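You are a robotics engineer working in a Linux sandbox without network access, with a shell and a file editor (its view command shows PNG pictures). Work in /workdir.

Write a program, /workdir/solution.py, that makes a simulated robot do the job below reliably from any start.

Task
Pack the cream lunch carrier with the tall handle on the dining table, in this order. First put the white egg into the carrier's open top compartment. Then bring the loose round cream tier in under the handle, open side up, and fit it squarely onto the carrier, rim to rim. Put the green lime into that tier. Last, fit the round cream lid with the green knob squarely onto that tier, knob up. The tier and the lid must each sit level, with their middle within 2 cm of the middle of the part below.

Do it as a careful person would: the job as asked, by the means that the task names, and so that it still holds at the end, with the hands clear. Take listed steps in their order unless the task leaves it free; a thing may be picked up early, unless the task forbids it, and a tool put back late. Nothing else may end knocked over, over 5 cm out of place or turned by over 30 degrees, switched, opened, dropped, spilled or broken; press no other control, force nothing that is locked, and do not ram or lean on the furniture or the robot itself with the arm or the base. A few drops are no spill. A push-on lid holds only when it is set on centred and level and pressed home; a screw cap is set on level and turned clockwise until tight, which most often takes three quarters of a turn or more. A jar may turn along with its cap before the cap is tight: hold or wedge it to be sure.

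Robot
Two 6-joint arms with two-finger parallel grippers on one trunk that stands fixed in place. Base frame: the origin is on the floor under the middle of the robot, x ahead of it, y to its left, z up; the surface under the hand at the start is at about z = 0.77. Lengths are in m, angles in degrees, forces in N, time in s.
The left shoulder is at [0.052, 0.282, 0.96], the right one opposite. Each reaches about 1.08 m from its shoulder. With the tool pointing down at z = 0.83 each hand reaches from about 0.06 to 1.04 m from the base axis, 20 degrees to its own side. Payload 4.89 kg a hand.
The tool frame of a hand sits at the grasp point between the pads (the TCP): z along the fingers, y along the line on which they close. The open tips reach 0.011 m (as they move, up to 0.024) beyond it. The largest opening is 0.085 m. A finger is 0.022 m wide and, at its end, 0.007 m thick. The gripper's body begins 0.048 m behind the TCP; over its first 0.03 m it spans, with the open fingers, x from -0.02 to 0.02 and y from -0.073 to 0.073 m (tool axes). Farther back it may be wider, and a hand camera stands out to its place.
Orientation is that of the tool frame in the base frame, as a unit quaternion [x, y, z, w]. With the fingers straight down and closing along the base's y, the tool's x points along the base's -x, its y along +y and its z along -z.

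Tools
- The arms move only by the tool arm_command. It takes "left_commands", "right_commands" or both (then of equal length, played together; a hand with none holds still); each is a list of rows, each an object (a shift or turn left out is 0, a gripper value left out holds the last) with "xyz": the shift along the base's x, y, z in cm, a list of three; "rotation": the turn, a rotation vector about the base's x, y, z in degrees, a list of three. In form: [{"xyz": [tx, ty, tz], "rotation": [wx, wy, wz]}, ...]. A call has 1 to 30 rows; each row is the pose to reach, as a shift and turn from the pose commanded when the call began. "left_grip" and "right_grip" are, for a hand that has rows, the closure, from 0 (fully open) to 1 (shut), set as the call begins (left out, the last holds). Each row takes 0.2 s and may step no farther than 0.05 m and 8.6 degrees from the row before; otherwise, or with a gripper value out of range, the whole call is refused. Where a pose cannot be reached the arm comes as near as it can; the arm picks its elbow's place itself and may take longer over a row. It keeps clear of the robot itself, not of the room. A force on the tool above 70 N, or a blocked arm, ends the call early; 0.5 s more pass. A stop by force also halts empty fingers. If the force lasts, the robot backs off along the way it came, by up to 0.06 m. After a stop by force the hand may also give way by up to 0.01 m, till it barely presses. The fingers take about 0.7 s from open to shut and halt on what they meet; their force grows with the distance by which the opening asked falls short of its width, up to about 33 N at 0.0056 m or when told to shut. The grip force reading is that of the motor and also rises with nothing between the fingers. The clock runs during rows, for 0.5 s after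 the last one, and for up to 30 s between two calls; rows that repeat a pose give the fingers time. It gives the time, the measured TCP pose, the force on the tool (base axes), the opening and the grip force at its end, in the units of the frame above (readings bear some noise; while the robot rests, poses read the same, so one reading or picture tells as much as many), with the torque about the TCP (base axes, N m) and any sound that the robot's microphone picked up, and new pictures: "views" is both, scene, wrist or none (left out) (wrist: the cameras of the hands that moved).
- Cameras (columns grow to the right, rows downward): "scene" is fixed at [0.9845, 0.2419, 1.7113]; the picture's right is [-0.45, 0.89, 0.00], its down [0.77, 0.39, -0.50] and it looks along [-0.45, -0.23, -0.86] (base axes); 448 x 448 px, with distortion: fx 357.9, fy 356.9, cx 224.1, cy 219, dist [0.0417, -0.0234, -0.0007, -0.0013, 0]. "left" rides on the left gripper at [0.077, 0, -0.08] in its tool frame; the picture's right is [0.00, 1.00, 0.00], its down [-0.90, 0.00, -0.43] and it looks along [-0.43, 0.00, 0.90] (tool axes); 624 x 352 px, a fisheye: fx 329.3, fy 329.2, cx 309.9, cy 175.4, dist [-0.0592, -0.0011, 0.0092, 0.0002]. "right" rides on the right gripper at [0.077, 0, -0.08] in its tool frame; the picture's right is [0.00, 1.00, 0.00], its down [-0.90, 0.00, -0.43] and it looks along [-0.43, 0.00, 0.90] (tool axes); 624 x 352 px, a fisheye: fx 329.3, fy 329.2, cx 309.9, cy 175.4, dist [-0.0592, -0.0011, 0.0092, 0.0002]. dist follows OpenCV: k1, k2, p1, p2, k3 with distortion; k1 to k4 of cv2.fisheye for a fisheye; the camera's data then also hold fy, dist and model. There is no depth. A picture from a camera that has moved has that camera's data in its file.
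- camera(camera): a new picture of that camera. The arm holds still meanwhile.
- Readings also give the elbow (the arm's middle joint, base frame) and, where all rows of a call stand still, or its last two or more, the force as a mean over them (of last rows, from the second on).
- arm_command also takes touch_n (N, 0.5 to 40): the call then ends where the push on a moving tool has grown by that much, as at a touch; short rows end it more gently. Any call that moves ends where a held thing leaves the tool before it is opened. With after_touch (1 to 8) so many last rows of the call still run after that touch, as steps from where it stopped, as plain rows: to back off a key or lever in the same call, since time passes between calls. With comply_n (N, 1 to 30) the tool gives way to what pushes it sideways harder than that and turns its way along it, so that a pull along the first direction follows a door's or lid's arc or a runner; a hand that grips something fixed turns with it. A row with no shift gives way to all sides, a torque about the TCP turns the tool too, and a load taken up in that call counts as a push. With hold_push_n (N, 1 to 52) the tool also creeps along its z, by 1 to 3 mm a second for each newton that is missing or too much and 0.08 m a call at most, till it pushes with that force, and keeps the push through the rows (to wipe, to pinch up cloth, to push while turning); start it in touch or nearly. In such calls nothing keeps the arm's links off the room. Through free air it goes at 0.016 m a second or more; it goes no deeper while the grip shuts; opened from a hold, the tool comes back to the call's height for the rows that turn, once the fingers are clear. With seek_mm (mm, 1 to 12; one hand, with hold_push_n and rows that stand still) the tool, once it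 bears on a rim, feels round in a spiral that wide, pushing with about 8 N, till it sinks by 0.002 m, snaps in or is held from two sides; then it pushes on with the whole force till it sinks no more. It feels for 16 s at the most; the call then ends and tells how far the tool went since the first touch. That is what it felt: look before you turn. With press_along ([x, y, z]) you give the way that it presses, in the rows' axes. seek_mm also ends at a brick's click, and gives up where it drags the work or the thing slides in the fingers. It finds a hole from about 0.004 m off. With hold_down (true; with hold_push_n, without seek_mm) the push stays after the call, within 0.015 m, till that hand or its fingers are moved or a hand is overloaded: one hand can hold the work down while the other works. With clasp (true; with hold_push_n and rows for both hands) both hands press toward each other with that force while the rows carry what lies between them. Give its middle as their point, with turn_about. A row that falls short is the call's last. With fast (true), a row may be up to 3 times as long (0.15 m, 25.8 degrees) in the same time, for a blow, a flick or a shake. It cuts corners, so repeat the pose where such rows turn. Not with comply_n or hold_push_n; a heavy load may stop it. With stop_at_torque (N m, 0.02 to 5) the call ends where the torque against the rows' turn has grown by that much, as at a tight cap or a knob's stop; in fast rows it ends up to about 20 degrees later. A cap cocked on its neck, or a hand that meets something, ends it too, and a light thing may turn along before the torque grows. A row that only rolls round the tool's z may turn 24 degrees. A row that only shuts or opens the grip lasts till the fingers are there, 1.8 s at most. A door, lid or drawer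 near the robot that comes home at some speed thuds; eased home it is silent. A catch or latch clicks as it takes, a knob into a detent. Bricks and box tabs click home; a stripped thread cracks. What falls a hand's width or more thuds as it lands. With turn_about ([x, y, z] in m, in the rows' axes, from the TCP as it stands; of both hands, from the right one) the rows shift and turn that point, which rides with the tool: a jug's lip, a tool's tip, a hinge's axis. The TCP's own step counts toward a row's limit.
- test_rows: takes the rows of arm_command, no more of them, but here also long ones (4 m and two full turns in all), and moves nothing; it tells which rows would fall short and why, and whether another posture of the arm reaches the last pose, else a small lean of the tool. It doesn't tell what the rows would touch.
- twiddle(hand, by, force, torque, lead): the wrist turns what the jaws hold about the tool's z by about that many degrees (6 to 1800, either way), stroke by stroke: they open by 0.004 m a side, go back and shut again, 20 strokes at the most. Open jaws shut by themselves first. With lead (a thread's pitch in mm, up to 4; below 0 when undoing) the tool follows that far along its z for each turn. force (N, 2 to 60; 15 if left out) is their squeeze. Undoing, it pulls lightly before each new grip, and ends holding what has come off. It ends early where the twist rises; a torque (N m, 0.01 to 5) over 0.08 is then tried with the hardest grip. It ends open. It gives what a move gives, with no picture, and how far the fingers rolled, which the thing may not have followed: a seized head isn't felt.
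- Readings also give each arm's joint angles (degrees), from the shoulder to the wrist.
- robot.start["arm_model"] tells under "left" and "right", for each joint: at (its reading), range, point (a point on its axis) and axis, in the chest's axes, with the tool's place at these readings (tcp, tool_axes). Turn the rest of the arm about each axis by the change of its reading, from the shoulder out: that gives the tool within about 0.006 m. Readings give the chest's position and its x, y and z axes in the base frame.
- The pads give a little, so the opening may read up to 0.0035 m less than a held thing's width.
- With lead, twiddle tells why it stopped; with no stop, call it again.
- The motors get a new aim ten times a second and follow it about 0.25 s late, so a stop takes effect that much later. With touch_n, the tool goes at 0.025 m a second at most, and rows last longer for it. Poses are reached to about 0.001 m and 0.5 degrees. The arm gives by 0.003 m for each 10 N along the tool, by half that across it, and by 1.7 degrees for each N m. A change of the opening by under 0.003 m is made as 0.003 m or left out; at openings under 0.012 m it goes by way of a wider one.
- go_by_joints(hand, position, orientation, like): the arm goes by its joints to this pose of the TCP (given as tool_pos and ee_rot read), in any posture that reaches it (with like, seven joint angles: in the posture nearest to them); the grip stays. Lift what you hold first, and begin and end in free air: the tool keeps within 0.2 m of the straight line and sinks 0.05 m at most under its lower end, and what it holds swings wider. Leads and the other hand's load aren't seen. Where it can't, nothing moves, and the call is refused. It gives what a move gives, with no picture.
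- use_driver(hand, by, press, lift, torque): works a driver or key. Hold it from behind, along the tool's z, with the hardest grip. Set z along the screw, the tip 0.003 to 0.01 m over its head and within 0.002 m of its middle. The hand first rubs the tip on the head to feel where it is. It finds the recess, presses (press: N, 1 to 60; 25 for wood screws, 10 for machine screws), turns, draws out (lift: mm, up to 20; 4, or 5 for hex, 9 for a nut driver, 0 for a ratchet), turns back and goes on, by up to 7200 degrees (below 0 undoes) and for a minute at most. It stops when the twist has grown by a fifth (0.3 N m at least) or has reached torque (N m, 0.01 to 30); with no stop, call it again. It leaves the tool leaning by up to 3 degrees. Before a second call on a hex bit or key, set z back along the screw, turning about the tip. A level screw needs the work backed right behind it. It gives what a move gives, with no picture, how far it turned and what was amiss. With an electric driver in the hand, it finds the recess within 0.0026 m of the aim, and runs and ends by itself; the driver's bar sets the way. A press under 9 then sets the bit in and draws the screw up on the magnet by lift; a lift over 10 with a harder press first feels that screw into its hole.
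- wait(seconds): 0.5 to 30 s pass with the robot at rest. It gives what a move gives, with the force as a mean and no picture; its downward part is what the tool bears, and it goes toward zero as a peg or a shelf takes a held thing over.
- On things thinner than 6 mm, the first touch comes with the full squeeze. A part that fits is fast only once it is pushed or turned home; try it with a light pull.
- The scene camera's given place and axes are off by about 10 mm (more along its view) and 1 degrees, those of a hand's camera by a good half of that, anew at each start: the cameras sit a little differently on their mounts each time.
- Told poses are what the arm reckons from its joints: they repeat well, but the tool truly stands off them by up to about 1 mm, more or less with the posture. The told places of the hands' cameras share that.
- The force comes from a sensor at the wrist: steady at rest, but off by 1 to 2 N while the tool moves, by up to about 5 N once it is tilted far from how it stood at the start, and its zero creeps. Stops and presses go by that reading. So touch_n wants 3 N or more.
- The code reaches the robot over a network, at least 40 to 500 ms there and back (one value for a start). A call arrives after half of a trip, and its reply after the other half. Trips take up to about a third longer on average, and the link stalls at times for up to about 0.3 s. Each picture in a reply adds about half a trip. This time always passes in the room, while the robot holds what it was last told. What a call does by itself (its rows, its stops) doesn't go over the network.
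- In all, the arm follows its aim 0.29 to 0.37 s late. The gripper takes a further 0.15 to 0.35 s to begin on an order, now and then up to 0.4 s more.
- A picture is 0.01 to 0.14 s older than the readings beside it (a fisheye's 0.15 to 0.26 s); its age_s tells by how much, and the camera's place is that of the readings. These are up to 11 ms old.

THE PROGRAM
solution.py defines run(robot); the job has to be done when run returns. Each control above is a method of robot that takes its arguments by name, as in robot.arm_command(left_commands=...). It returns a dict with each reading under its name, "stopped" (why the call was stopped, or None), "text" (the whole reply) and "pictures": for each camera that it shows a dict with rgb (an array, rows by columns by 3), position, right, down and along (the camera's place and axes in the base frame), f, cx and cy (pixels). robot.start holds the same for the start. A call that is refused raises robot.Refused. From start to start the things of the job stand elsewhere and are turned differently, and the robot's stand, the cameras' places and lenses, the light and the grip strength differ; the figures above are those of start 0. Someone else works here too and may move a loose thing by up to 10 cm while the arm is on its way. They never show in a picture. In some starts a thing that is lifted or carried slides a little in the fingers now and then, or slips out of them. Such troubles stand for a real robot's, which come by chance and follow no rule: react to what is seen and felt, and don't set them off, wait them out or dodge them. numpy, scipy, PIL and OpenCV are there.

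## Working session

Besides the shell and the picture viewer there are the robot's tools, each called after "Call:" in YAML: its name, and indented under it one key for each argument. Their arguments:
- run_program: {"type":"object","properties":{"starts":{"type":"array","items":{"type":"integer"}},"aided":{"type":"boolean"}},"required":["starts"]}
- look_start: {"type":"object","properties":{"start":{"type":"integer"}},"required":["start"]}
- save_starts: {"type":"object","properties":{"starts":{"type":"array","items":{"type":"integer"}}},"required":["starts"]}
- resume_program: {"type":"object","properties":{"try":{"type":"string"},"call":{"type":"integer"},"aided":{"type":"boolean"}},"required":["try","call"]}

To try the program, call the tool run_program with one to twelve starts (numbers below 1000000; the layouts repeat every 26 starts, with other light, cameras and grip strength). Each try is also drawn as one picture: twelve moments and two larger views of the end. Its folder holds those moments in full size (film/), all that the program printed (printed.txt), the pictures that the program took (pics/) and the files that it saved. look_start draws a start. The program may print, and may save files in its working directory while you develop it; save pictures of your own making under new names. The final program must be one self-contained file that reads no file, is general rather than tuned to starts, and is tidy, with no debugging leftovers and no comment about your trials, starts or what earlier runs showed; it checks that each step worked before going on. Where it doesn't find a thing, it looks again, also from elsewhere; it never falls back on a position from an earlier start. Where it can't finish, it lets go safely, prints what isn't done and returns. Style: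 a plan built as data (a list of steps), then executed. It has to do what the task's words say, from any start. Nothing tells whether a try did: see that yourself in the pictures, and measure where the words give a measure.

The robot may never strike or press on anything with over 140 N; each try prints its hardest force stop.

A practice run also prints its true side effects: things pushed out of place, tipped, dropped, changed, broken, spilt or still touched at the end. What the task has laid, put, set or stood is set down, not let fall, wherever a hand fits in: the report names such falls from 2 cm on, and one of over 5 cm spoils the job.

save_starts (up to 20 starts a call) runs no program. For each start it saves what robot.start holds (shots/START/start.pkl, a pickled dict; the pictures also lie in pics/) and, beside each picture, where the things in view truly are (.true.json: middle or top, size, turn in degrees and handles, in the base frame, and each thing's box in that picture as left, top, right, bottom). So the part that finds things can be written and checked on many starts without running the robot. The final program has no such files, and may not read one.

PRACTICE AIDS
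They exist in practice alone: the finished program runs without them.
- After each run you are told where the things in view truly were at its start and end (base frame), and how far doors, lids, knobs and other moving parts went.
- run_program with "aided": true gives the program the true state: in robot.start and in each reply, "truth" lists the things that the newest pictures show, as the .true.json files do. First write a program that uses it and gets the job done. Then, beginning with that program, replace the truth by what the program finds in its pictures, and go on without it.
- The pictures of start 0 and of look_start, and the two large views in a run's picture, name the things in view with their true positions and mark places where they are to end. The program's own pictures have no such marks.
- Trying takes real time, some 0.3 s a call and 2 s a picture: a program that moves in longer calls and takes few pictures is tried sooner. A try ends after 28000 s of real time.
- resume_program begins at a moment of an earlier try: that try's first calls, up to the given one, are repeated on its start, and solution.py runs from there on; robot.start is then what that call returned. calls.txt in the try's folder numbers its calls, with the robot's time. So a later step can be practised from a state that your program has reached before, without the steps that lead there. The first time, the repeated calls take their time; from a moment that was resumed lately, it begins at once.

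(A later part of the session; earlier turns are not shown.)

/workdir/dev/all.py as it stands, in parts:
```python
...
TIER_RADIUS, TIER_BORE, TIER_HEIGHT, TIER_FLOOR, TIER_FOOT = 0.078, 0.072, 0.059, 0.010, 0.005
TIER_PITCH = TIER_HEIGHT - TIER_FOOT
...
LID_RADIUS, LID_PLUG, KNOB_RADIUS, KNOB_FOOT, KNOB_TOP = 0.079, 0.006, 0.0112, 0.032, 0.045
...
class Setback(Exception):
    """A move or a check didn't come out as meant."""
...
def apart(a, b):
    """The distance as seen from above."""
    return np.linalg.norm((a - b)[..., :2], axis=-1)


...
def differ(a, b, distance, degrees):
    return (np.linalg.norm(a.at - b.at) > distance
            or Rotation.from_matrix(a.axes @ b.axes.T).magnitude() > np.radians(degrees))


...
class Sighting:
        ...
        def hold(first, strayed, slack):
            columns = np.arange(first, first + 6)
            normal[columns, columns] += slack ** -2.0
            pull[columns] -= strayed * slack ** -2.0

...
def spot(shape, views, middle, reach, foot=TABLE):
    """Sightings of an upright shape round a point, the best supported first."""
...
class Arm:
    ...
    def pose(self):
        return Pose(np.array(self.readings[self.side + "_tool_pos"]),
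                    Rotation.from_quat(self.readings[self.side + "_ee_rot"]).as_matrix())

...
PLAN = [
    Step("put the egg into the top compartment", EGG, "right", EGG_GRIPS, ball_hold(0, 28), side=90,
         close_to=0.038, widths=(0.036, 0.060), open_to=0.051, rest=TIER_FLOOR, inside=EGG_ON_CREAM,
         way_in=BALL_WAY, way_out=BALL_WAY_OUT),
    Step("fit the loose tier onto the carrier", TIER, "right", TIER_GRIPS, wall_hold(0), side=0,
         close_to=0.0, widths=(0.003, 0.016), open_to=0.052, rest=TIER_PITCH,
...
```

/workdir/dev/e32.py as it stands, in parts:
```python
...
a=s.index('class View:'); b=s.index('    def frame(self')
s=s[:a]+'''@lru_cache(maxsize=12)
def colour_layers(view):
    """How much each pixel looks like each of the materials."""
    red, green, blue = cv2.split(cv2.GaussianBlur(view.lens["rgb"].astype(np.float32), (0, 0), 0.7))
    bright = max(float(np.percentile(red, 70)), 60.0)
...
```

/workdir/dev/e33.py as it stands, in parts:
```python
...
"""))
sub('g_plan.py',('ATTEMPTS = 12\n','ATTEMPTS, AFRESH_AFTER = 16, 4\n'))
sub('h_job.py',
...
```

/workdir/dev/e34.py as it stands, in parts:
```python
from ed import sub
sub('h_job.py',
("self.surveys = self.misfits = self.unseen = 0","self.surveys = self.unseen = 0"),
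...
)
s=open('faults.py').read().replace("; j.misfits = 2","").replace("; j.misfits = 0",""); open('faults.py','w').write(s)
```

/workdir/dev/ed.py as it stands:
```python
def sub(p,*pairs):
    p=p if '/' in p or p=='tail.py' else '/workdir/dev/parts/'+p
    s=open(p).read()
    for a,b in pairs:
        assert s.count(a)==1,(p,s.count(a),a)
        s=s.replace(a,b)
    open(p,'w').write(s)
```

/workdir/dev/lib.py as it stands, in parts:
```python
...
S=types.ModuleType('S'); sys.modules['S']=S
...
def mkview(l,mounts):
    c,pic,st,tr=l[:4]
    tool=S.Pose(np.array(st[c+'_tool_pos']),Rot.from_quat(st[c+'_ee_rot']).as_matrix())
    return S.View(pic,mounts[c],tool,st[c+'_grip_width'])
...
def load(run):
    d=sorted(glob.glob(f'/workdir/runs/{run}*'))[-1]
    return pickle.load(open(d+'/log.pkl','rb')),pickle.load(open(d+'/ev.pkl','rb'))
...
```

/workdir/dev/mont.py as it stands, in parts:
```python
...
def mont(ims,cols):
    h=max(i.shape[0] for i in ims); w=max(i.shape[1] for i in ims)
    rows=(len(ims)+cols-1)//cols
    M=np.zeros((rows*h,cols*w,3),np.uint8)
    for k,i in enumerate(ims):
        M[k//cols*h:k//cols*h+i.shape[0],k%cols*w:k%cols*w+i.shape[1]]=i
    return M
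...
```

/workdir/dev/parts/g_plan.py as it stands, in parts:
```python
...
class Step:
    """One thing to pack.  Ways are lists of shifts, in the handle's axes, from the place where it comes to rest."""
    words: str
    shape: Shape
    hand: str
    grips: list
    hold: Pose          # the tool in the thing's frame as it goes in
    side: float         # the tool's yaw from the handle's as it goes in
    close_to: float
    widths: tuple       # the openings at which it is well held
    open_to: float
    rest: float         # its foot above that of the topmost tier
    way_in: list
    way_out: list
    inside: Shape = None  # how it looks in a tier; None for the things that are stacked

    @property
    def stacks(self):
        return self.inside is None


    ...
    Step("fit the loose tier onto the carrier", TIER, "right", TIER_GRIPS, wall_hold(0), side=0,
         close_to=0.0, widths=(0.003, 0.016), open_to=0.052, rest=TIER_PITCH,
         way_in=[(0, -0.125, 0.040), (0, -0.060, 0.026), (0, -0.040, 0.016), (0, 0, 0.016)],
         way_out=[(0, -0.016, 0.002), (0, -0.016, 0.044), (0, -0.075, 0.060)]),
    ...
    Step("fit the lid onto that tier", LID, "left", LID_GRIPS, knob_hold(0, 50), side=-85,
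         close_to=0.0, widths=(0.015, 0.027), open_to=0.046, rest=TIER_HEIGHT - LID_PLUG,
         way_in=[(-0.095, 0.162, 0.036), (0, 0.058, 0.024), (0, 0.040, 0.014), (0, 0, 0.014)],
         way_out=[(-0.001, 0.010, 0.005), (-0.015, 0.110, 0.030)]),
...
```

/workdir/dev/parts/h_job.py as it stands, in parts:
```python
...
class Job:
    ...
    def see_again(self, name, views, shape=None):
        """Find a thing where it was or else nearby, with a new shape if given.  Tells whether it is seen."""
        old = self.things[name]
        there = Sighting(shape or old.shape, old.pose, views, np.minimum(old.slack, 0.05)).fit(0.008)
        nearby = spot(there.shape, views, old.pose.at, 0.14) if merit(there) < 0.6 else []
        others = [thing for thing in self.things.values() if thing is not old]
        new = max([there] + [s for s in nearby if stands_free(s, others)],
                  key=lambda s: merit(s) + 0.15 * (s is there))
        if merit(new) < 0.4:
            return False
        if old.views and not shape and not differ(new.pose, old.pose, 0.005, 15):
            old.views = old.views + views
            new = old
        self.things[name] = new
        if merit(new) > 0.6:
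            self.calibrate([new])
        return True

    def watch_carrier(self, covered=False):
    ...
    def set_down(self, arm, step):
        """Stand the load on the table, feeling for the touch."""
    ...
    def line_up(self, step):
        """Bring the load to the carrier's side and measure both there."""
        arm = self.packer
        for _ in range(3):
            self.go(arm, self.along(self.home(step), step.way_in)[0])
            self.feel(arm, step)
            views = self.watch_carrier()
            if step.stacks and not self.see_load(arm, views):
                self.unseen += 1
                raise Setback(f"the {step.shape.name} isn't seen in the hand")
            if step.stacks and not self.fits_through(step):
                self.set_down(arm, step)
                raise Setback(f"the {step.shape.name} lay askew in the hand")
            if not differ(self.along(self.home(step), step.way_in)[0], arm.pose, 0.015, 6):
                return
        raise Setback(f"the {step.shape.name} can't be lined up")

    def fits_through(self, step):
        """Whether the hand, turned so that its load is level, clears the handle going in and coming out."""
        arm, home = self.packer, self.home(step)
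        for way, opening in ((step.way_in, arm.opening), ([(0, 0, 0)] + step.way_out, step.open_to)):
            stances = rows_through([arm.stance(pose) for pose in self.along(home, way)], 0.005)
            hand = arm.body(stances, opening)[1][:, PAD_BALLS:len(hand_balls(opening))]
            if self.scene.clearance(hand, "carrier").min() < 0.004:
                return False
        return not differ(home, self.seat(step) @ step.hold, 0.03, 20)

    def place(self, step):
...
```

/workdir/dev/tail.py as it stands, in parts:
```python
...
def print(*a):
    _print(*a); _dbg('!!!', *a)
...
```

Call:
run_program:
  starts: [312,313,314,315,316,317,318,319,320,321,322,323]

```text
start 312: the program ran to its end; ended at 288 s after 117 calls; force stops 0; side effects: none; picture: runs/016_start312/film.png
truly, at the start (base frame, m): duck egg middle [0.628, 0.033, 0.79], turned -130.0 degrees; lunch carrier tier top [0.71, -0.27, 0.829], turned 180.0 degrees; lunch carrier tier middle [0.409, 0.361, 0.799], turned 43.0 degrees; lunch carrier tier middle [0.71, -0.27, 0.848], turned 180.0 degrees; lime middle [0.382, -0.1, 0.789], turned 168.0 degrees; lunch carrier tier top [0.409, 0.361, 0.78], turned 43.0 degrees; lunch carrier lid middle [0.757, 0.22, 0.792], turned -108.0 degrees; lunch carrier middle [0.71, -0.27, 0.903], turned 180.0 degrees; ice flask lid middle [0.875, -0.08, 0.943], turned 180.0 degrees; knotted rice cake bag middle [0.79, 0.54, 0.826], turned -160.0 degrees; toothpick pot lid middle [0.385, 0.52, 0.857], turned 180.0 degrees; ice flask middle [0.875, -0.085, 0.845], turned 180.0 degrees; knotted prawn cracker bag middle [0.525, 0.63, 0.812], turned -160.0 degrees; toothpick pot middle [0.385, 0.52, 0.808], turned 180.0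 degrees; peanuts jar lid middle [0.38, 0.05, 0.854], turned 180.0 degrees; peanuts jar middle [0.38, 0.05, 0.814], turned 180.0 degrees
truly, at the end (base frame, m): lunch carrier tier middle [0.709, -0.27, 0.902], turned 0.0 degrees; lunch carrier tier middle [0.71, -0.27, 0.848], turned 180.0 degrees; lunch carrier lid middle [0.709, -0.271, 0.949], turned 166.0 degrees; toothpick pot lid middle [0.385, 0.52, 0.857], turned 180.0 degrees; toothpick pot middle [0.385, 0.52, 0.808], turned 180.0 degrees; knotted prawn cracker bag middle [0.525, 0.63, 0.812], turned -160.0 degrees

start 313: the program ran to its end; ended at 283 s after 115 calls; force stops 0; side effects: none; picture: runs/016_start313/film.png
truly, at the start (base frame, m): duck egg middle [0.753, -0.072, 0.79], turned 174.0 degrees; lunch carrier tier top [0.76, -0.22, 0.829], turned 180.0 degrees; lunch carrier tier middle [0.486, 0.269, 0.799], turned -24.0 degrees; lunch carrier tier middle [0.76, -0.22, 0.848], turned 180.0 degrees; lime middle [0.432, 0.002, 0.789], turned -136.0 degrees; lunch carrier tier top [0.486, 0.269, 0.78], turned -24.0 degrees; lunch carrier lid middle [0.888, 0.187, 0.792], turned -176.0 degrees; lunch carrier middle [0.76, -0.22, 0.903], turned 180.0 degrees; toothpick pot lid middle [0.435, 0.57, 0.857], turned 180.0 degrees; knotted rice cake bag middle [0.84, 0.59, 0.826], turned -160.0 degrees; toothpick pot middle [0.435, 0.57, 0.808], turned 180.0 degrees; peanuts jar lid middle [0.43, 0.1, 0.854], turned 180.0 degrees; knotted prawn cracker bag middle [0.575, 0.68, 0.812], turned -160.0 degrees; peanuts jar middle [0.43, 0.1, 0.814], turned 180.0 degrees
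truly, at the end (base frame, m): lunch carrier tier middle [0.762, -0.22, 0.902], turned -70.0 degrees; lunch carrier tier middle [0.76, -0.22, 0.848], turned 180.0 degrees; lunch carrier lid middle [0.762, -0.22, 0.949], turned 104.0 degrees; toothpick pot lid middle [0.435, 0.57, 0.857], turned 180.0 degrees; toothpick pot middle [0.435, 0.57, 0.808], turned 180.0 degrees

start 314: the program ran to its end; ended at 309 s after 115 calls; force stops 0; side effects: none; picture: runs/016_start314/film.png
truly, at the start (base frame, m): duck egg middle [0.691, -0.103, 0.79], turned 127.0 degrees; lunch carrier tier top [0.71, -0.27, 0.829], turned 180.0 degrees; lunch carrier tier middle [0.402, 0.316, 0.799], turned -38.0 degrees; lunch carrier tier middle [0.71, -0.27, 0.848], turned 180.0 degrees; lime middle [0.453, -0.163, 0.789], turned -146.0 degrees; lunch carrier tier top [0.402, 0.316, 0.78], turned -38.0 degrees; lunch carrier lid middle [0.815, 0.195, 0.792], turned -71.0 degrees; lunch carrier middle [0.71, -0.27, 0.903], turned 180.0 degrees; peanuts jar lid middle [0.38, 0.05, 0.854], turned 180.0 degrees; toothpick pot lid middle [0.385, 0.52, 0.857], turned 180.0 degrees; peanuts jar middle [0.38, 0.05, 0.814], turned 180.0 degrees; ice flask lid middle [0.875, -0.08, 0.943], turned 180.0 degrees; toothpick pot middle [0.385, 0.52, 0.808], turned 180.0 degrees; knotted rice cake bag middle [0.79, 0.54, 0.826], turned -160.0 degrees; knotted prawn cracker bag middle [0.525, 0.63, 0.812], turned -160.0 degrees; ice flask middle [0.875, -0.085, 0.845], turned 180.0 degrees
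truly, at the end (base frame, m): lunch carrier tier middle [0.709, -0.27, 0.902], turned -72.0 degrees; lunch carrier tier middle [0.71, -0.27, 0.848], turned 180.0 degrees; lunch carrier lid middle [0.709, -0.271, 0.949], turned -157.0 degrees; toothpick pot lid middle [0.385, 0.52, 0.857], turned 180.0 degrees; toothpick pot middle [0.385, 0.52, 0.808], turned 180.0 degrees; knotted prawn cracker bag middle [0.525, 0.63, 0.812], turned -160.0 degrees

start 315: the program ran to its end; ended at 296 s after 116 calls; force stops 0; side effects: none; picture: runs/016_start315/film.png
truly, at the start (base frame, m): duck egg middle [0.672, 0.039, 0.79], turned -101.0 degrees; lunch carrier tier top [0.71, -0.27, 0.829], turned -180.0 degrees; lunch carrier tier middle [0.364, 0.223, 0.799], turned 51.0 degrees; lunch carrier tier middle [0.71, -0.27, 0.848], turned -180.0 degrees; lime middle [0.483, 0.067, 0.789], turned 29.0 degrees; lunch carrier tier top [0.364, 0.223, 0.78], turned 51.0 degrees; lunch carrier lid middle [0.823, 0.199, 0.792], turned 26.0 degrees; peanuts jar lid middle [0.38, 0.05, 0.854], turned 180.0 degrees; peanuts jar middle [0.38, 0.05, 0.814], turned -180.0 degrees; lunch carrier middle [0.71, -0.27, 0.903], turned 180.0 degrees; ice flask lid middle [0.875, -0.08, 0.943], turned -180.0 degrees; toothpick pot lid middle [0.385, 0.52, 0.857], turned -180.0 degrees
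truly, at the end (base frame, m): lunch carrier tier middle [0.71, -0.269, 0.902], turned -65.0 degrees; lunch carrier tier middle [0.71, -0.27, 0.848], turned -180.0 degrees; lunch carrier lid middle [0.71, -0.269, 0.949], turned -60.0 degrees; toothpick pot lid middle [0.385, 0.52, 0.857], turned -180.0 degrees; toothpick pot middle [0.385, 0.52, 0.808], turned -180.0 degrees; knotted prawn cracker bag middle [0.525, 0.63, 0.812], turned -160.0 degrees

start 316: the program ran to its end; ended at 290 s after 119 calls; force stops 0; side effects: none; picture: runs/016_start316/film.png
truly, at the start (base frame, m): duck egg middle [0.727, 0.109, 0.79], turned -1.0 degrees; lunch carrier tier top [0.76, -0.22, 0.829], turned 180.0 degrees; lunch carrier tier middle [0.423, 0.356, 0.799], turned 166.0 degrees; lunch carrier tier middle [0.76, -0.22, 0.848], turned 180.0 degrees; lime middle [0.604, 0.036, 0.789], turned -87.0 degrees; lunch carrier tier top [0.423, 0.356, 0.78], turned 166.0 degrees; lunch carrier lid middle [0.727, 0.296, 0.792], turned -33.0 degrees; peanuts jar lid middle [0.43, 0.1, 0.854], turned 180.0 degrees; lunch carrier middle [0.76, -0.22, 0.903], turned 180.0 degrees; peanuts jar middle [0.43, 0.1, 0.814], turned 180.0 degrees; toothpick pot lid middle [0.435, 0.57, 0.857], turned 180.0 degrees; ice flask lid middle [0.925, -0.03, 0.943], turned 180.0 degrees; toothpick pot middle [0.435, 0.57, 0.808], turned 180.0 degrees; ice flask middle [0.925, -0.035, 0.845], turned 180.0 degrees
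truly, at the end (base frame, m): lunch carrier tier middle [0.759, -0.219, 0.902], turned 107.0 degrees; lunch carrier tier middle [0.76, -0.22, 0.848], turned 180.0 degrees; lunch carrier lid middle [0.758, -0.219, 0.949], turned -134.0 degrees; toothpick pot lid middle [0.435, 0.57, 0.857], turned 180.0 degrees; toothpick pot middle [0.435, 0.57, 0.808], turned 180.0 degrees

start 317: the program ran to its end; ended at 305 s after 116 calls; force stops 0; side effects: none; picture: runs/016_start317/film.png
truly, at the start (base frame, m): duck egg middle [0.603, 0.055, 0.79], turned 16.0 degrees; lunch carrier tier top [0.71, -0.22, 0.829], turned 180.0 degrees; lunch carrier tier middle [0.431, 0.413, 0.799], turned -136.0 degrees; lunch carrier tier middle [0.71, -0.22, 0.848], turned 180.0 degrees; lime middle [0.604, -0.098, 0.789], turned 143.0 degrees; lunch carrier tier top [0.431, 0.413, 0.78], turned -136.0 degrees; lunch carrier lid middle [0.834, 0.198, 0.792], turned 178.0 degrees; lunch carrier middle [0.71, -0.22, 0.903], turned 180.0 degrees; ice flask lid middle [0.875, -0.03, 0.943], turned 180.0 degrees; ice flask middle [0.875, -0.035, 0.845], turned 180.0 degrees; peanuts jar lid middle [0.38, 0.1, 0.854], turned 180.0 degrees; toothpick pot lid middle [0.385, 0.57, 0.857], turned 180.0 degrees; peanuts jar middle [0.38, 0.1, 0.814], turned 180.0 degrees; knotted rice cake bag middle [0.79, 0.59, 0.826], turned -160.0 degrees
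truly, at the end (base frame, m): lunch carrier tier middle [0.71, -0.22, 0.902], turned -145.0 degrees; lunch carrier tier middle [0.71, -0.22, 0.848], turned 180.0 degrees; lunch carrier lid middle [0.71, -0.22, 0.949], turned 92.0 degrees; toothpick pot lid middle [0.385, 0.57, 0.857], turned 180.0 degrees; toothpick pot middle [0.385, 0.57, 0.808], turned 180.0 degrees

start 318: the program ran to its end; ended at 322 s after 117 calls; force stops 0; side effects: none; picture: runs/016_start318/film.png
truly, at the start (base frame, m): duck egg middle [0.666, -0.134, 0.79], turned -178.0 degrees; lunch carrier tier top [0.71, -0.27, 0.829], turned 180.0 degrees; lunch carrier tier middle [0.419, 0.246, 0.799], turned -116.0 degrees; lunch carrier tier middle [0.71, -0.27, 0.848], turned 180.0 degrees; lime middle [0.539, 0.022, 0.789], turned -115.0 degrees; lunch carrier tier top [0.419, 0.246, 0.78], turned -116.0 degrees; lunch carrier lid middle [0.749, 0.218, 0.792], turned -161.0 degrees; peanuts jar lid middle [0.38, 0.05, 0.854], turned 180.0 degrees; lunch carrier middle [0.71, -0.27, 0.903], turned 180.0 degrees; peanuts jar middle [0.38, 0.05, 0.814], turned 180.0 degrees; ice flask lid middle [0.875, -0.08, 0.943], turned 180.0 degrees; toothpick pot lid middle [0.385, 0.52, 0.857], turned 180.0 degrees
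truly, at the end (base frame, m): lunch carrier tier middle [0.711, -0.269, 0.902], turned -160.0 degrees; lunch carrier tier middle [0.71, -0.27, 0.848], turned 180.0 degrees; lunch carrier lid middle [0.711, -0.269, 0.949], turned 113.0 degrees; toothpick pot lid middle [0.385, 0.52, 0.857], turned 180.0 degrees; toothpick pot middle [0.385, 0.52, 0.808], turned 180.0 degrees; knotted prawn cracker bag middle [0.525, 0.63, 0.812], turned -160.0 degrees

start 319: the program ran to its end; ended at 304 s after 115 calls; force stops 0; side effects: none; picture: runs/016_start319/film.png
truly, at the start (base frame, m): duck egg middle [0.693, 0.012, 0.79], turned 104.0 degrees; lunch carrier tier top [0.71, -0.27, 0.829], turned -180.0 degrees; lunch carrier tier middle [0.483, 0.352, 0.799], turned 80.0 degrees; lunch carrier tier middle [0.71, -0.27, 0.848], turned -180.0 degrees; lime middle [0.509, -0.221, 0.789], turned -95.0 degrees; lunch carrier tier top [0.483, 0.352, 0.78], turned 80.0 degrees; lunch carrier lid middle [0.733, 0.227, 0.792], turned 38.0 degrees; lunch carrier middle [0.71, -0.27, 0.903], turned 180.0 degrees; peanuts jar lid middle [0.38, 0.05, 0.854], turned 180.0 degrees; toothpick pot lid middle [0.385, 0.52, 0.857], turned -180.0 degrees; ice flask lid middle [0.875, -0.08, 0.943], turned -180.0 degrees; peanuts jar middle [0.38, 0.05, 0.814], turned -180.0 degrees; toothpick pot middle [0.385, 0.52, 0.808], turned -180.0 degrees; ice flask middle [0.875, -0.084, 0.845], turned -180.0 degrees; knotted prawn cracker bag middle [0.525, 0.63, 0.812], turned -160.0 degrees
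truly, at the end (base frame, m): lunch carrier tier middle [0.711, -0.27, 0.902], turned 44.0 degrees; lunch carrier tier middle [0.71, -0.27, 0.848], turned -180.0 degrees; lunch carrier lid middle [0.71, -0.271, 0.949], turned -48.0 degrees; toothpick pot lid middle [0.385, 0.52, 0.857], turned -180.0 degrees; toothpick pot middle [0.385, 0.52, 0.808], turned -180.0 degrees; knotted prawn cracker bag middle [0.525, 0.63, 0.812], turned -160.0 degrees

start 320: the program ran to its end; ended at 382 s after 141 calls; force stops 0; side effects: none; picture: runs/016_start320/film.png
truly, at the start (base frame, m): duck egg middle [0.575, -0.134, 0.79], turned -140.0 degrees; lunch carrier tier top [0.76, -0.32, 0.829], turned 180.0 degrees; lunch carrier tier middle [0.439, 0.241, 0.799], turned -39.0 degrees; lunch carrier tier middle [0.76, -0.32, 0.848], turned 180.0 degrees; lime middle [0.441, -0.289, 0.789], turned 49.0 degrees; lunch carrier tier top [0.439, 0.241, 0.78], turned -39.0 degrees; lunch carrier lid middle [0.763, 0.149, 0.792], turned -173.0 degrees; peanuts jar lid middle [0.43, 0.0, 0.854], turned 180.0 degrees; lunch carrier middle [0.76, -0.32, 0.903], turned 180.0 degrees; peanuts jar middle [0.43, 0.0, 0.814], turned 180.0 degrees; ice flask lid middle [0.925, -0.13, 0.943], turned 180.0 degrees; toothpick pot lid middle [0.435, 0.47, 0.857], turned 180.0 degrees; toothpick pot middle [0.435, 0.47, 0.808], turned 180.0 degrees; ice flask middle [0.925, -0.135, 0.845], turned 180.0 degrees
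truly, at the end (base frame, m): lunch carrier tier middle [0.759, -0.32, 0.902], turned -79.0 degrees; lunch carrier tier middle [0.76, -0.32, 0.848], turned 180.0 degrees; lunch carrier lid middle [0.759, -0.32, 0.949], turned 102.0 degrees; toothpick pot lid middle [0.435, 0.47, 0.857], turned 180.0 degrees; toothpick pot middle [0.435, 0.47, 0.808], turned 180.0 degrees
Trying again to fit the loose tier onto the carrier: the tier isn't where it was.

start 321: the program ran to its end; ended at 277 s after 113 calls; force stops 0; side effects: none; picture: runs/016_start321/film.png
truly, at the start (base frame, m): duck egg middle [0.644, -0.1, 0.79], turned 32.0 degrees; lunch carrier tier middle [0.664, 0.196, 0.799], turned -141.0 degrees; lunch carrier tier middle [0.76, -0.32, 0.848], turned -180.0 degrees; lime middle [0.484, -0.288, 0.789], turned -68.0 degrees; lunch carrier tier top [0.664, 0.196, 0.78], turned -141.0 degrees; lunch carrier lid middle [0.874, 0.046, 0.792], turned 86.0 degrees; peanuts jar lid middle [0.43, 0.0, 0.854], turned 180.0 degrees; lunch carrier middle [0.76, -0.32, 0.903], turned 180.0 degrees; peanuts jar middle [0.43, 0.0, 0.814], turned -180.0 degrees; toothpick pot lid middle [0.435, 0.47, 0.857], turned -180.0 degrees; toothpick pot middle [0.435, 0.47, 0.808], turned -180.0 degrees
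truly, at the end (base frame, m): lunch carrier tier middle [0.76, -0.319, 0.902], turned 178.0 degrees; lunch carrier tier middle [0.76, -0.32, 0.848], turned -180.0 degrees; lunch carrier lid middle [0.761, -0.319, 0.949], turned 14.0 degrees; toothpick pot lid middle [0.435, 0.47, 0.857], turned -180.0 degrees; toothpick pot middle [0.435, 0.47, 0.808], turned -180.0 degrees

start 322: the program ran to its end; ended at 316 s after 135 calls; force stops 0; side effects: none; picture: runs/016_start322/film.png
truly, at the start (base frame, m): duck egg middle [0.597, 0.011, 0.79], turned 99.0 degrees; lunch carrier tier top [0.71, -0.22, 0.829], turned 180.0 degrees; lunch carrier tier middle [0.391, 0.261, 0.799], turned -17.0 degrees; lunch carrier tier middle [0.71, -0.22, 0.848], turned 180.0 degrees; lime middle [0.508, -0.052, 0.789], turned -144.0 degrees; lunch carrier tier top [0.391, 0.261, 0.78], turned -17.0 degrees; lunch carrier lid middle [0.698, 0.19, 0.792], turned 16.0 degrees; lunch carrier middle [0.71, -0.22, 0.903], turned 180.0 degrees; peanuts jar lid middle [0.38, 0.1, 0.854], turned 180.0 degrees; ice flask lid middle [0.875, -0.03, 0.943], turned 180.0 degrees; peanuts jar middle [0.38, 0.1, 0.814], turned 180.0 degrees; toothpick pot lid middle [0.385, 0.57, 0.857], turned 180.0 degrees; ice flask middle [0.875, -0.035, 0.845], turned 180.0 degrees; toothpick pot middle [0.385, 0.57, 0.808], turned 180.0 degrees; knotted rice cake bag middle [0.79, 0.59, 0.826], turned -160.0 degrees
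truly, at the end (base frame, m): lunch carrier tier middle [0.71, -0.219, 0.902], turned -98.0 degrees; lunch carrier tier middle [0.71, -0.22, 0.848], turned 180.0 degrees; lunch carrier lid middle [0.709, -0.22, 0.949], turned -59.0 degrees; toothpick pot middle [0.385, 0.57, 0.808], turned 180.0 degrees
The lid slipped over the carrier: stopped in row 6 (left hand): the held thing left the tool.
Trying again to fit the lid onto that tier: the lid sat askew.

start 323: the program ran to its end; ended at 298 s after 117 calls; force stops 0; side effects: none; picture: runs/016_start323/film.png
truly, at the start (base frame, m): duck egg middle [0.737, -0.053, 0.79], turned 63.0 degrees; lunch carrier tier top [0.71, -0.22, 0.829], turned 180.0 degrees; lunch carrier tier middle [0.419, 0.298, 0.799], turned 33.0 degrees; lunch carrier tier middle [0.71, -0.22, 0.848], turned 180.0 degrees; lime middle [0.491, -0.029, 0.789], turned 58.0 degrees; lunch carrier tier top [0.419, 0.298, 0.78], turned 33.0 degrees; lunch carrier lid middle [0.831, 0.169, 0.792], turned -147.0 degrees; lunch carrier middle [0.71, -0.22, 0.903], turned 180.0 degrees; peanuts jar lid middle [0.38, 0.1, 0.854], turned 180.0 degrees; peanuts jar middle [0.38, 0.1, 0.814], turned 180.0 degrees; ice flask lid middle [0.875, -0.03, 0.943], turned 180.0 degrees; ice flask middle [0.875, -0.035, 0.845], turned 180.0 degrees; toothpick pot lid middle [0.385, 0.57, 0.857], turned 180.0 degrees; toothpick pot middle [0.385, 0.57, 0.808], turned 180.0 degrees
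truly, at the end (base frame, m): lunch carrier tier middle [0.71, -0.22, 0.902], turned -7.0 degrees; lunch carrier tier middle [0.71, -0.22, 0.848], turned 180.0 degrees; lunch carrier lid middle [0.709, -0.219, 0.949], turned 127.0 degrees; toothpick pot lid middle [0.385, 0.57, 0.857], turned 180.0 degrees; toothpick pot middle [0.385, 0.57, 0.808], turned 180.0 degrees
```

```bash
cd /workdir/runs && ls 016_start312/pics | grep png | tr '\n' ' '; echo; tail -48 016_start322/calls.txt | cut -c1-170; ls 016_start322/pics | grep png | tail -14 | tr '\n' ' '; cat /workdir/dev/mont.py
```

```text
000_left.png 000_right.png 000_scene.png 006_left.png 010_left.png 013_left.png 017_right.png 021_right.png 025_right.png 027_right.png 030_right.png 034_right.png 046_left.png 047_right.png 058_left.png 059_right.png 067_right.png 072_right.png 079_left.png 080_right.png 090_left.png 091_right.png 098_right.png 108_left.png 110_right.png 119_left.png 120_right.png 125_left.png 130_left.png 132_right.png 133_left.png 143_left.png 144_right.png 
88 220.4 s arm_command
89 223.3 s arm_command
90 223.3 s camera
91 223.4 s camera
92 226.1 s arm_command
93 227.6 s arm_command
94 231.9 s arm_command
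95 231.9 s camera
96 235.3 s arm_command
97 236.9 s arm_command
98 239.0 s arm_command
99 239.1 s camera
100 243.9 s arm_command
101 244.0 s camera
102 244.1 s camera
103 247.2 s arm_command
104 248.8 s arm_command
105 249.8 s arm_command
106 251.5 s arm_command
107 255.0 s arm_command
108 257.1 s arm_command
109 259.9 s arm_command
110 261.6 s arm_command
111 261.7 s camera
112 261.8 s camera
113 263.8 s arm_command
114 266.7 s arm_command
115 269.9 s arm_command
116 273.2 s arm_command
117 274.9 s arm_command
118 280.0 s arm_command
119 281.1 s arm_command
120 283.1 s arm_command
121 283.2 s camera
122 283.3 s camera
123 286.4 s arm_command
124 289.9 s arm_command
125 292.4 s arm_command
126 293.9 s arm_command
127 297.4 s arm_command
128 299.5 s arm_command
129 302.4 s arm_command
130 304.0 s arm_command
131 304.1 s camera
132 304.2 s camera
133 308.2 s arm_command
134 311.4 s arm_command
135 316.3 s arm_command
105_left.png 106_right.png 116_left.png 117_right.png 121_left.png 126_left.png 128_right.png 129_left.png 139_left.png 140_right.png 151_right.png 152_left.png 162_left.png 163_right.png import pickle,sys,cv2,numpy as np
def mont(ims,cols):
    h=max(i.shape[0] for i in ims); w=max(i.shape[1] for i in ims)
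    rows=(len(ims)+cols-1)//cols
    M=np.zeros((rows*h,cols*w,3),np.uint8)
    for k,i in enumerate(ims):
        M[k//cols*h:k//cols*h+i.shape[0],k%cols*w:k%cols*w+i.shape[1]]=i
    return M
if __name__=='__main__':
    cam=sys.argv[1]; cols=int(sys.argv[2]); ims=[]
    for s in sys.argv[3:]:
        d=pickle.load(open(f'shots/{s}/start.pkl','rb'))
        im=d['pictures'][cam]['rgb'][:,:,::-1].copy()
        cv2.putText(im,s,(5,20),0,0.7,(0,255,255),2); ims.append(im)
    cv2.imwrite('dev/m.png',mont(ims,cols))
```

```bash
cd /workdir/dev && cat > t29.py <<'EOF'
import glob,json,sys,cv2,numpy as np
from mont import mont
# right-hand pictures that look steeply into the carrier: the first and the last are the egg's and the lime's check
ims=[]
for d in sorted(glob.glob(f'/workdir/runs/{sys.argv[1]}_*')):
    got=[]
    for f in sorted(glob.glob(d+'/pics/*_right.json')):
        p=json.load(open(f)); a=np.array(p['along'])
        if abs(a[2]+np.sin(np.radians(60)))<0.012 and a[1]>0.45 and p['position'][1]<-0.3: got.append(f[:-4]+'png')
    for f in (got[0],got[-1]):
        im=cv2.imread(f)[85:265,220:400].copy(); cv2.putText(im,d.split('start')[-1]+' '+f[-13:-10],(3,14),0,0.45,(0,255,255),1); ims.append(im)
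cv2.imwrite('/tmp/m.png',mont(ims,6))
ims=[cv2.imread('/workdir/runs/016_start322/pics/'+n+'.png') for n in '126_left 128_right 129_left 139_left 140_right 151_right'.split()]
cv2.imwrite('/tmp/m2.png',mont(ims,2))
EOF
python3 t29.py 016
```

```text
(no output)
```

View /tmp/m.png

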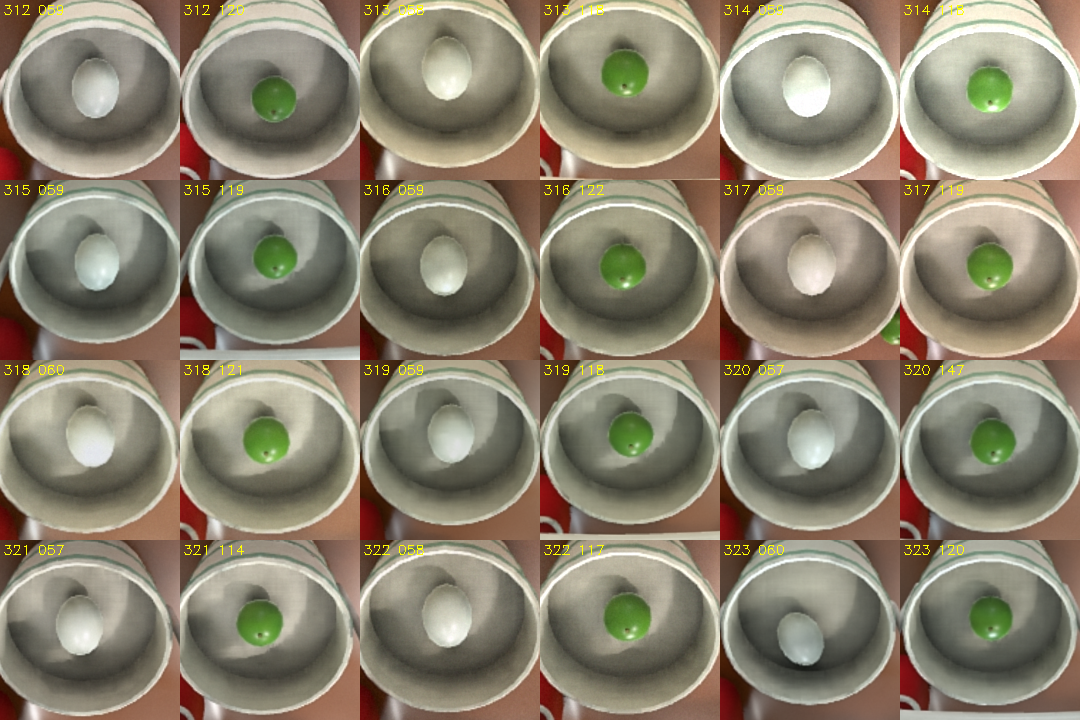

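View /tmp/m2.png

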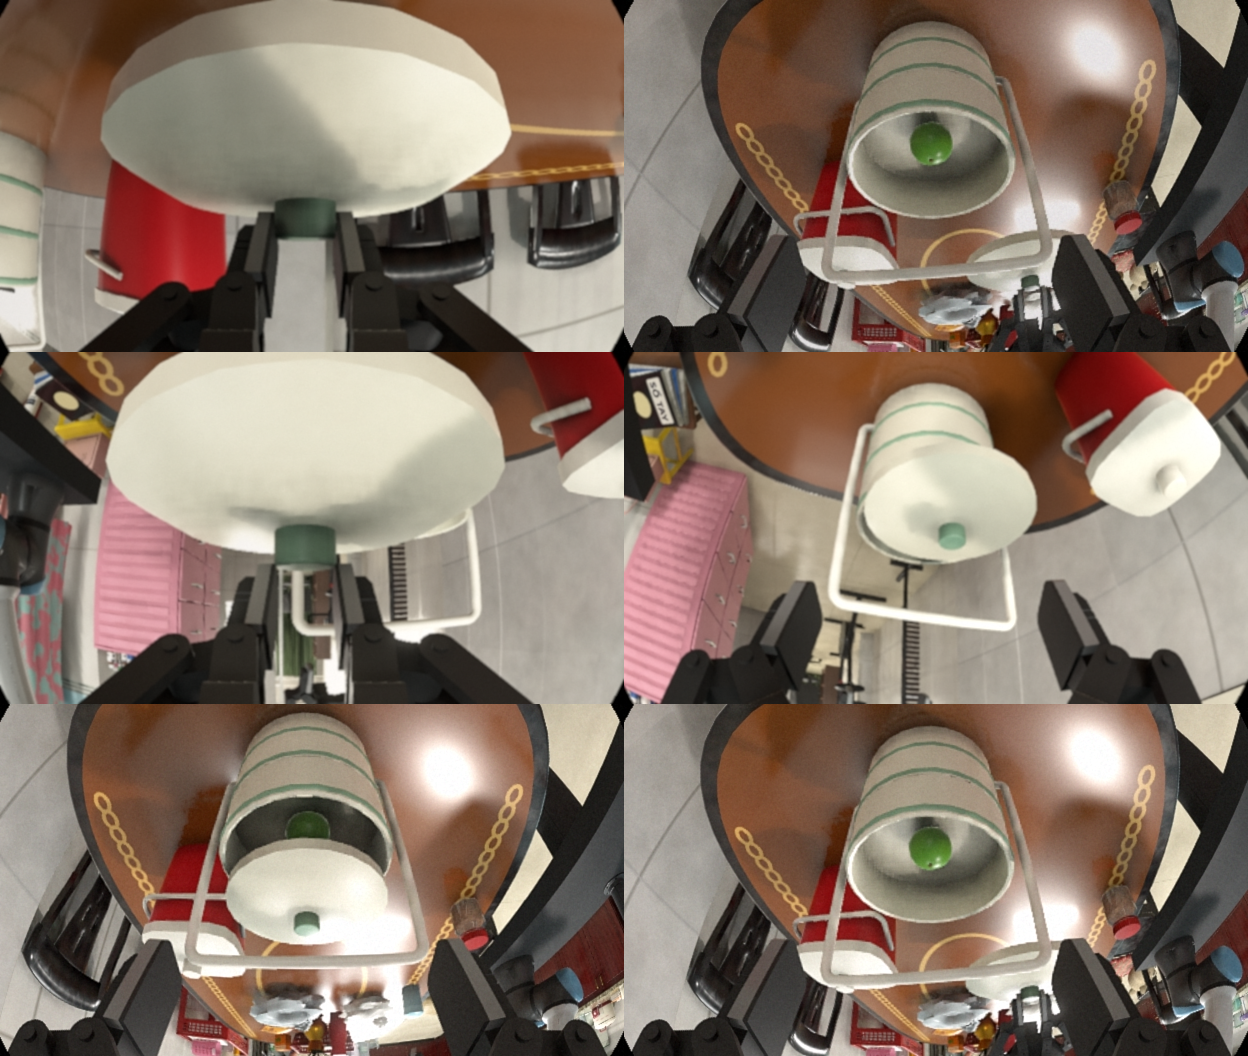

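```bash
cd /workdir/dev && cat t18.py; python3 t18.py 013 2>&1 | cut -c1-230 | head -40; python3 t18.py 014 2>&1 | cut -c1-230 | head -50
```

```text
from lib import *
import os
for d in sorted(glob.glob('/workdir/runs/0*')):
    if not os.path.exists(d+'/ev.pkl') or os.path.basename(d)<(sys.argv[1] if len(sys.argv)>1 else '007'): continue
    L=pickle.load(open(d+'/log.pkl','rb')); last={}; out=[]; hand={}
    for i,l in enumerate(L):
        st=l[2]; tool=S.Pose(np.array(st['right_tool_pos']),Rot.from_quat(st['right_ee_rot']).as_matrix())
        for t in l[3] or []:
            if 'centre' not in t: continue
            n=t['name']; c=np.array(t['centre'])
            if n=='lunch carrier tier' and abs(c[2]-0.848)<0.003 and c[1]<-0.1: n='comp'
            if n in last and np.linalg.norm(c-last[n])>0.004 and abs(c[2]-last[n][2])<0.004 and t['foot_top_z'][0]<0.775: out.append(f"{n} moved {((c-last[n])*1000).round()[:2]} at pic {i} t{st['time_s']}")
            last[n]=c
            if st['right_grasp_force']>3 and np.linalg.norm(c-tool.at)<0.09 and n in ('duck egg','lime','lunch carrier tier','lunch carrier lid'):
                loc=tool.inverse()(c)
                if n in hand and (np.linalg.norm(loc-hand[n])>0.002 or t['tilt']>2) and n[:5]=='lunch': out.append(f"{n} slid {((loc-hand[n])*1000).round()} tilt {t['tilt']}")
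                if n not in hand and n[:5]!='lunch' and np.linalg.norm(loc-(0,0,0.012))>0.003: out.append(f"{n} at {(loc*1000).round()}")
                hand[n]=loc
    print(os.path.basename(d),out)
013_start214 ['duck egg at [ 0. -1. 15.]', 'lunch carrier tier slid [ 1. -1.  2.] tilt 0']
013_start27 ['lunch carrier tier slid [ 2. -1. 12.] tilt 2']
013_start34 ['lunch carrier tier slid [ 3. -0. -0.] tilt 1']
013_start35 []
013_start37 ['duck egg at [ 0.  1. 16.]']
013_start44 ['duck egg at [ 1. -1. 15.]']
013_start47 []
013_start69 ['lunch carrier tier moved [  8. -50.] at pic 13 t137.1', 'lunch carrier tier slid [ 1. -0.  3.] tilt 1']
014_start53 ['lunch carrier tier slid [ 2. -0. -1.] tilt 1']
014_start54 ['lunch carrier tier slid [ 1. -1.  2.] tilt 0']
014_start55 ['lunch carrier tier slid [-0.  0.  5.] tilt 2']
014_start56 ['lunch carrier tier slid [17. -1.  0.] tilt 0']
014_start57 ['lunch carrier tier slid [0. 0. 6.] tilt 2', 'lunch carrier tier slid [-3. -0. 21.] tilt 0', 'lunch carrier tier slid [1. 0. 3.] tilt 1']
014_start58 []
014_start59 ['lime moved [ 148. -144.] at pic 20 t209.4']
014_start60 ['lunch carrier tier moved [ 13. -79.] at pic 13 t122.0']
014_start61 []
014_start62 ['lunch carrier tier slid [-4. -0.  0.] tilt 1', 'lunch carrier moved [0. 6.] at pic 17 t171.0', 'lunch carrier tier slid [ 4. -2. -1.] tilt 0']
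014_start63 ['duck egg moved [-50.   8.] at pic 9 t107.4', 'duck egg at [ 1. -0. 15.]', 'lunch carrier tier moved [-50.  85.] at pic 14 t167.9', 'lunch carrier tier slid [1. 0. 5.] tilt 1']
015_start52 []
015_start56 ['lunch carrier tier moved [-1. 76.] at pic 13 t124.7', 'lunch carrier tier slid [ 5.  0. -0.] tilt 0', 'lunch carrier tier slid [ 1. -1.  5.] tilt 1']
015_start57 ['lunch carrier tier slid [-1. -1. 14.] tilt 5', 'lunch carrier tier slid [0. 0. 0.] tilt 5', 'lunch carrier tier slid [-2. -1. 22.] tilt 0', 'lunch carrier tier slid [-13.   2. -34.] tilt 0']
014_start53 ['lunch carrier tier slid [ 2. -0. -1.] tilt 1']
014_start54 ['lunch carrier tier slid [ 1. -1.  2.] tilt 0']
014_start55 ['lunch carrier tier slid [-0.  0.  5.] tilt 2']
014_start56 ['lunch carrier tier slid [17. -1.  0.] tilt 0']
014_start57 ['lunch carrier tier slid [0. 0. 6.] tilt 2', 'lunch carrier tier slid [-3. -0. 21.] tilt 0', 'lunch carrier tier slid [1. 0. 3.] tilt 1']
014_start58 []
014_start59 ['lime moved [ 148. -144.] at pic 20 t209.4']
014_start60 ['lunch carrier tier moved [ 13. -79.] at pic 13 t122.0']
014_start61 []
014_start62 ['lunch carrier tier slid [-4. -0.  0.] tilt 1', 'lunch carrier moved [0. 6.] at pic 17 t171.0', 'lunch carrier tier slid [ 4. -2. -1.] tilt 0']
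014_start63 ['duck egg moved [-50.   8.] at pic 9 t107.4', 'duck egg at [ 1. -0. 15.]', 'lunch carrier tier moved [-50.  85.] at pic 14 t167.9', 'lunch carrier tier slid [1. 0. 5.] tilt 1']
015_start52 []
015_start56 ['lunch carrier tier moved [-1. 76.] at pic 13 t124.7', 'lunch carrier tier slid [ 5.  0. -0.] tilt 0', 'lunch carrier tier slid [ 1. -1.  5.] tilt 1']
015_start57 ['lunch carrier tier slid [-1. -1. 14.] tilt 5', 'lunch carrier tier slid [0. 0. 0.] tilt 5', 'lunch carrier tier slid [-2. -1. 22.] tilt 0', 'lunch carrier tier slid [-13.   2. -34.] tilt 0']
```

```bash
cd /workdir/dev && cat > t30.py <<'EOF'
from lib import *
import re,os
for d in sorted(glob.glob('/workdir/runs/01[345]*/dbg.txt')):
    o=[]
    for l in open(d):
        m=re.search(r'^(\S+) see_load \[([^\]]*)\] lid .* load \[([^\]]*)\]',l)
        if m:
            at=np.array(m[3].split(),float)/1000
            o.append(f"{'gate' if ',' in m[2] else 'lift'} {1000*S.PLAN[3].hold(at)[2]:.1f}")
    print(d.split('/')[-2],o)
EOF
python3 t30.py
```

```text
013_start214 ['lift -0.0', 'gate -8.3']
013_start27 ['lift 0.5', 'gate -1.1']
013_start34 ['lift 0.5', 'gate 0.4']
013_start35 ['lift -0.1', 'gate -0.7']
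013_start37 ['lift -0.0', 'gate 0.1']
013_start44 ['lift -0.9', 'gate -2.2']
013_start47 ['lift 0.0', 'gate -9.7']
013_start69 ['lift -0.2', 'gate -4.9']
014_start52 ['lift -0.6', 'gate -1.1']
014_start53 ['lift 0.1', 'gate -2.7']
014_start54 ['lift -0.5', 'gate -0.6', 'gate -0.2']
014_start55 ['lift 0.2', 'lift -0.6', 'gate -1.1']
014_start56 ['lift 0.3']
014_start57 []
014_start58 []
014_start59 ['lift -1.3', 'gate -0.8']
014_start60 ['lift -0.7', 'gate -1.2']
014_start61 ['lift 0.5', 'gate 0.0']
014_start62 ['lift -0.7', 'gate -1.1']
014_start63 ['lift 0.0', 'gate -1.1', 'gate 0.4', 'gate -4.6']
015_start52 ['lift 0.0', 'gate -0.7', 'lift 0.2', 'gate -0.3']
015_start56 ['lift -0.2', 'gate -0.1', 'gate -3.7', 'gate 0.4']
015_start57 ['lift -0.1', 'gate -0.2']
```

```bash
cd /workdir/dev && cat > e35.py <<'EOF'
from ed import sub
sub('g_plan.py',
("    inside: Shape = None  # how it looks in a tier; None for the things that are stacked\n",
 "    inside: Shape = None  # how it looks in a tier; None for the things that are stacked\n"
 "    sag: float = 0.0      # how far a thing to be stacked may slide down in the fingers before it is taken anew\n"),
("open_to=0.052, rest=TIER_PITCH,\n","open_to=0.052, rest=TIER_PITCH, sag=0.022,\n"),
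("rest=TIER_HEIGHT - LID_PLUG,\n","rest=TIER_HEIGHT - LID_PLUG, sag=0.0055,\n"))
sub('h_job.py',
("""            if step.stacks and not self.fits_through(step):
                self.set_down(arm, step)
                raise Setback(f"the {step.shape.name} lay askew in the hand")
""","""            if step.stacks and not self.well_held(step):
                self.set_down(arm, step)
                raise Setback(f"the {step.shape.name} had slid in the fingers")
"""),
('''    def fits_through(self, step):
        """Whether the hand, turned so that its load is level, clears the handle going in and coming out."""
        arm, home = self.packer, self.home(step)
''','''    def well_held(self, step):
        """Whether the load hasn't slid far, and the hand, turned to level it, clears the handle going in and out."""
        arm, home = self.packer, self.home(step)
        planned = self.seat(step) @ step.hold
        if home.at[2] > planned.at[2] + step.sag or differ(home, planned, 0.03, 20):
            return False
'''),
("        return not differ(home, self.seat(step) @ step.hold, 0.03, 20)\n","        return True\n"),
)
s=open('faults.py').read().replace("fits_through","well_held"); open('faults.py','w').write(s)
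EOF
python3 e35.py; cat > t31.py <<'EOF'
from lib import *
import os
res={}
for d in sorted(glob.glob('/workdir/runs/0*')):
    b=os.path.basename(d)
    if b<'009' or not os.path.exists(d+'/ev.pkl'): continue
    L,E=load(b)
    for e in E:
        if e['name']!='see_in_carrier' or e['step'] not in('egg','lime'): continue
        step=[s for s in S.PLAN if s.shape.name==e['step']][0]
        V=[mkview(L[i],e['mounts']) for i in (e['n'],e['n']+1) if i<len(L)]
        seat=e['top']+step.rest*S.UP
        T=[s for s in S.spot(step.inside,V,seat,0.03,foot=seat[2]) if S.apart(s.pose.at,seat)<S.TIER_BORE-0.015]
        res.setdefault(e['step'],[]).append((round(float(max(map(S.merit,T),default=0)),2),b))
for k,v in res.items(): print(k,len(v),sorted(v)[:8],np.median([x[0] for x in v]))
EOF
python3 t31.py
```

```text
egg 56 [(0.13, '014_start58'), (0.14, '014_start58'), (0.16, '014_start58'), (0.16, '014_start58'), (0.17, '014_start58'), (0.18, '014_start58'), (0.18, '014_start58'), (0.19, '014_start58')] 0.73
lime 41 [(0.0, '014_start61'), (0.77, '014_start59'), (0.91, '011_start24'), (0.93, '014_start60'), (0.94, '009_start5'), (0.94, '014_start53'), (0.95, '009_start12'), (0.95, '009_start8')] 0.97
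```

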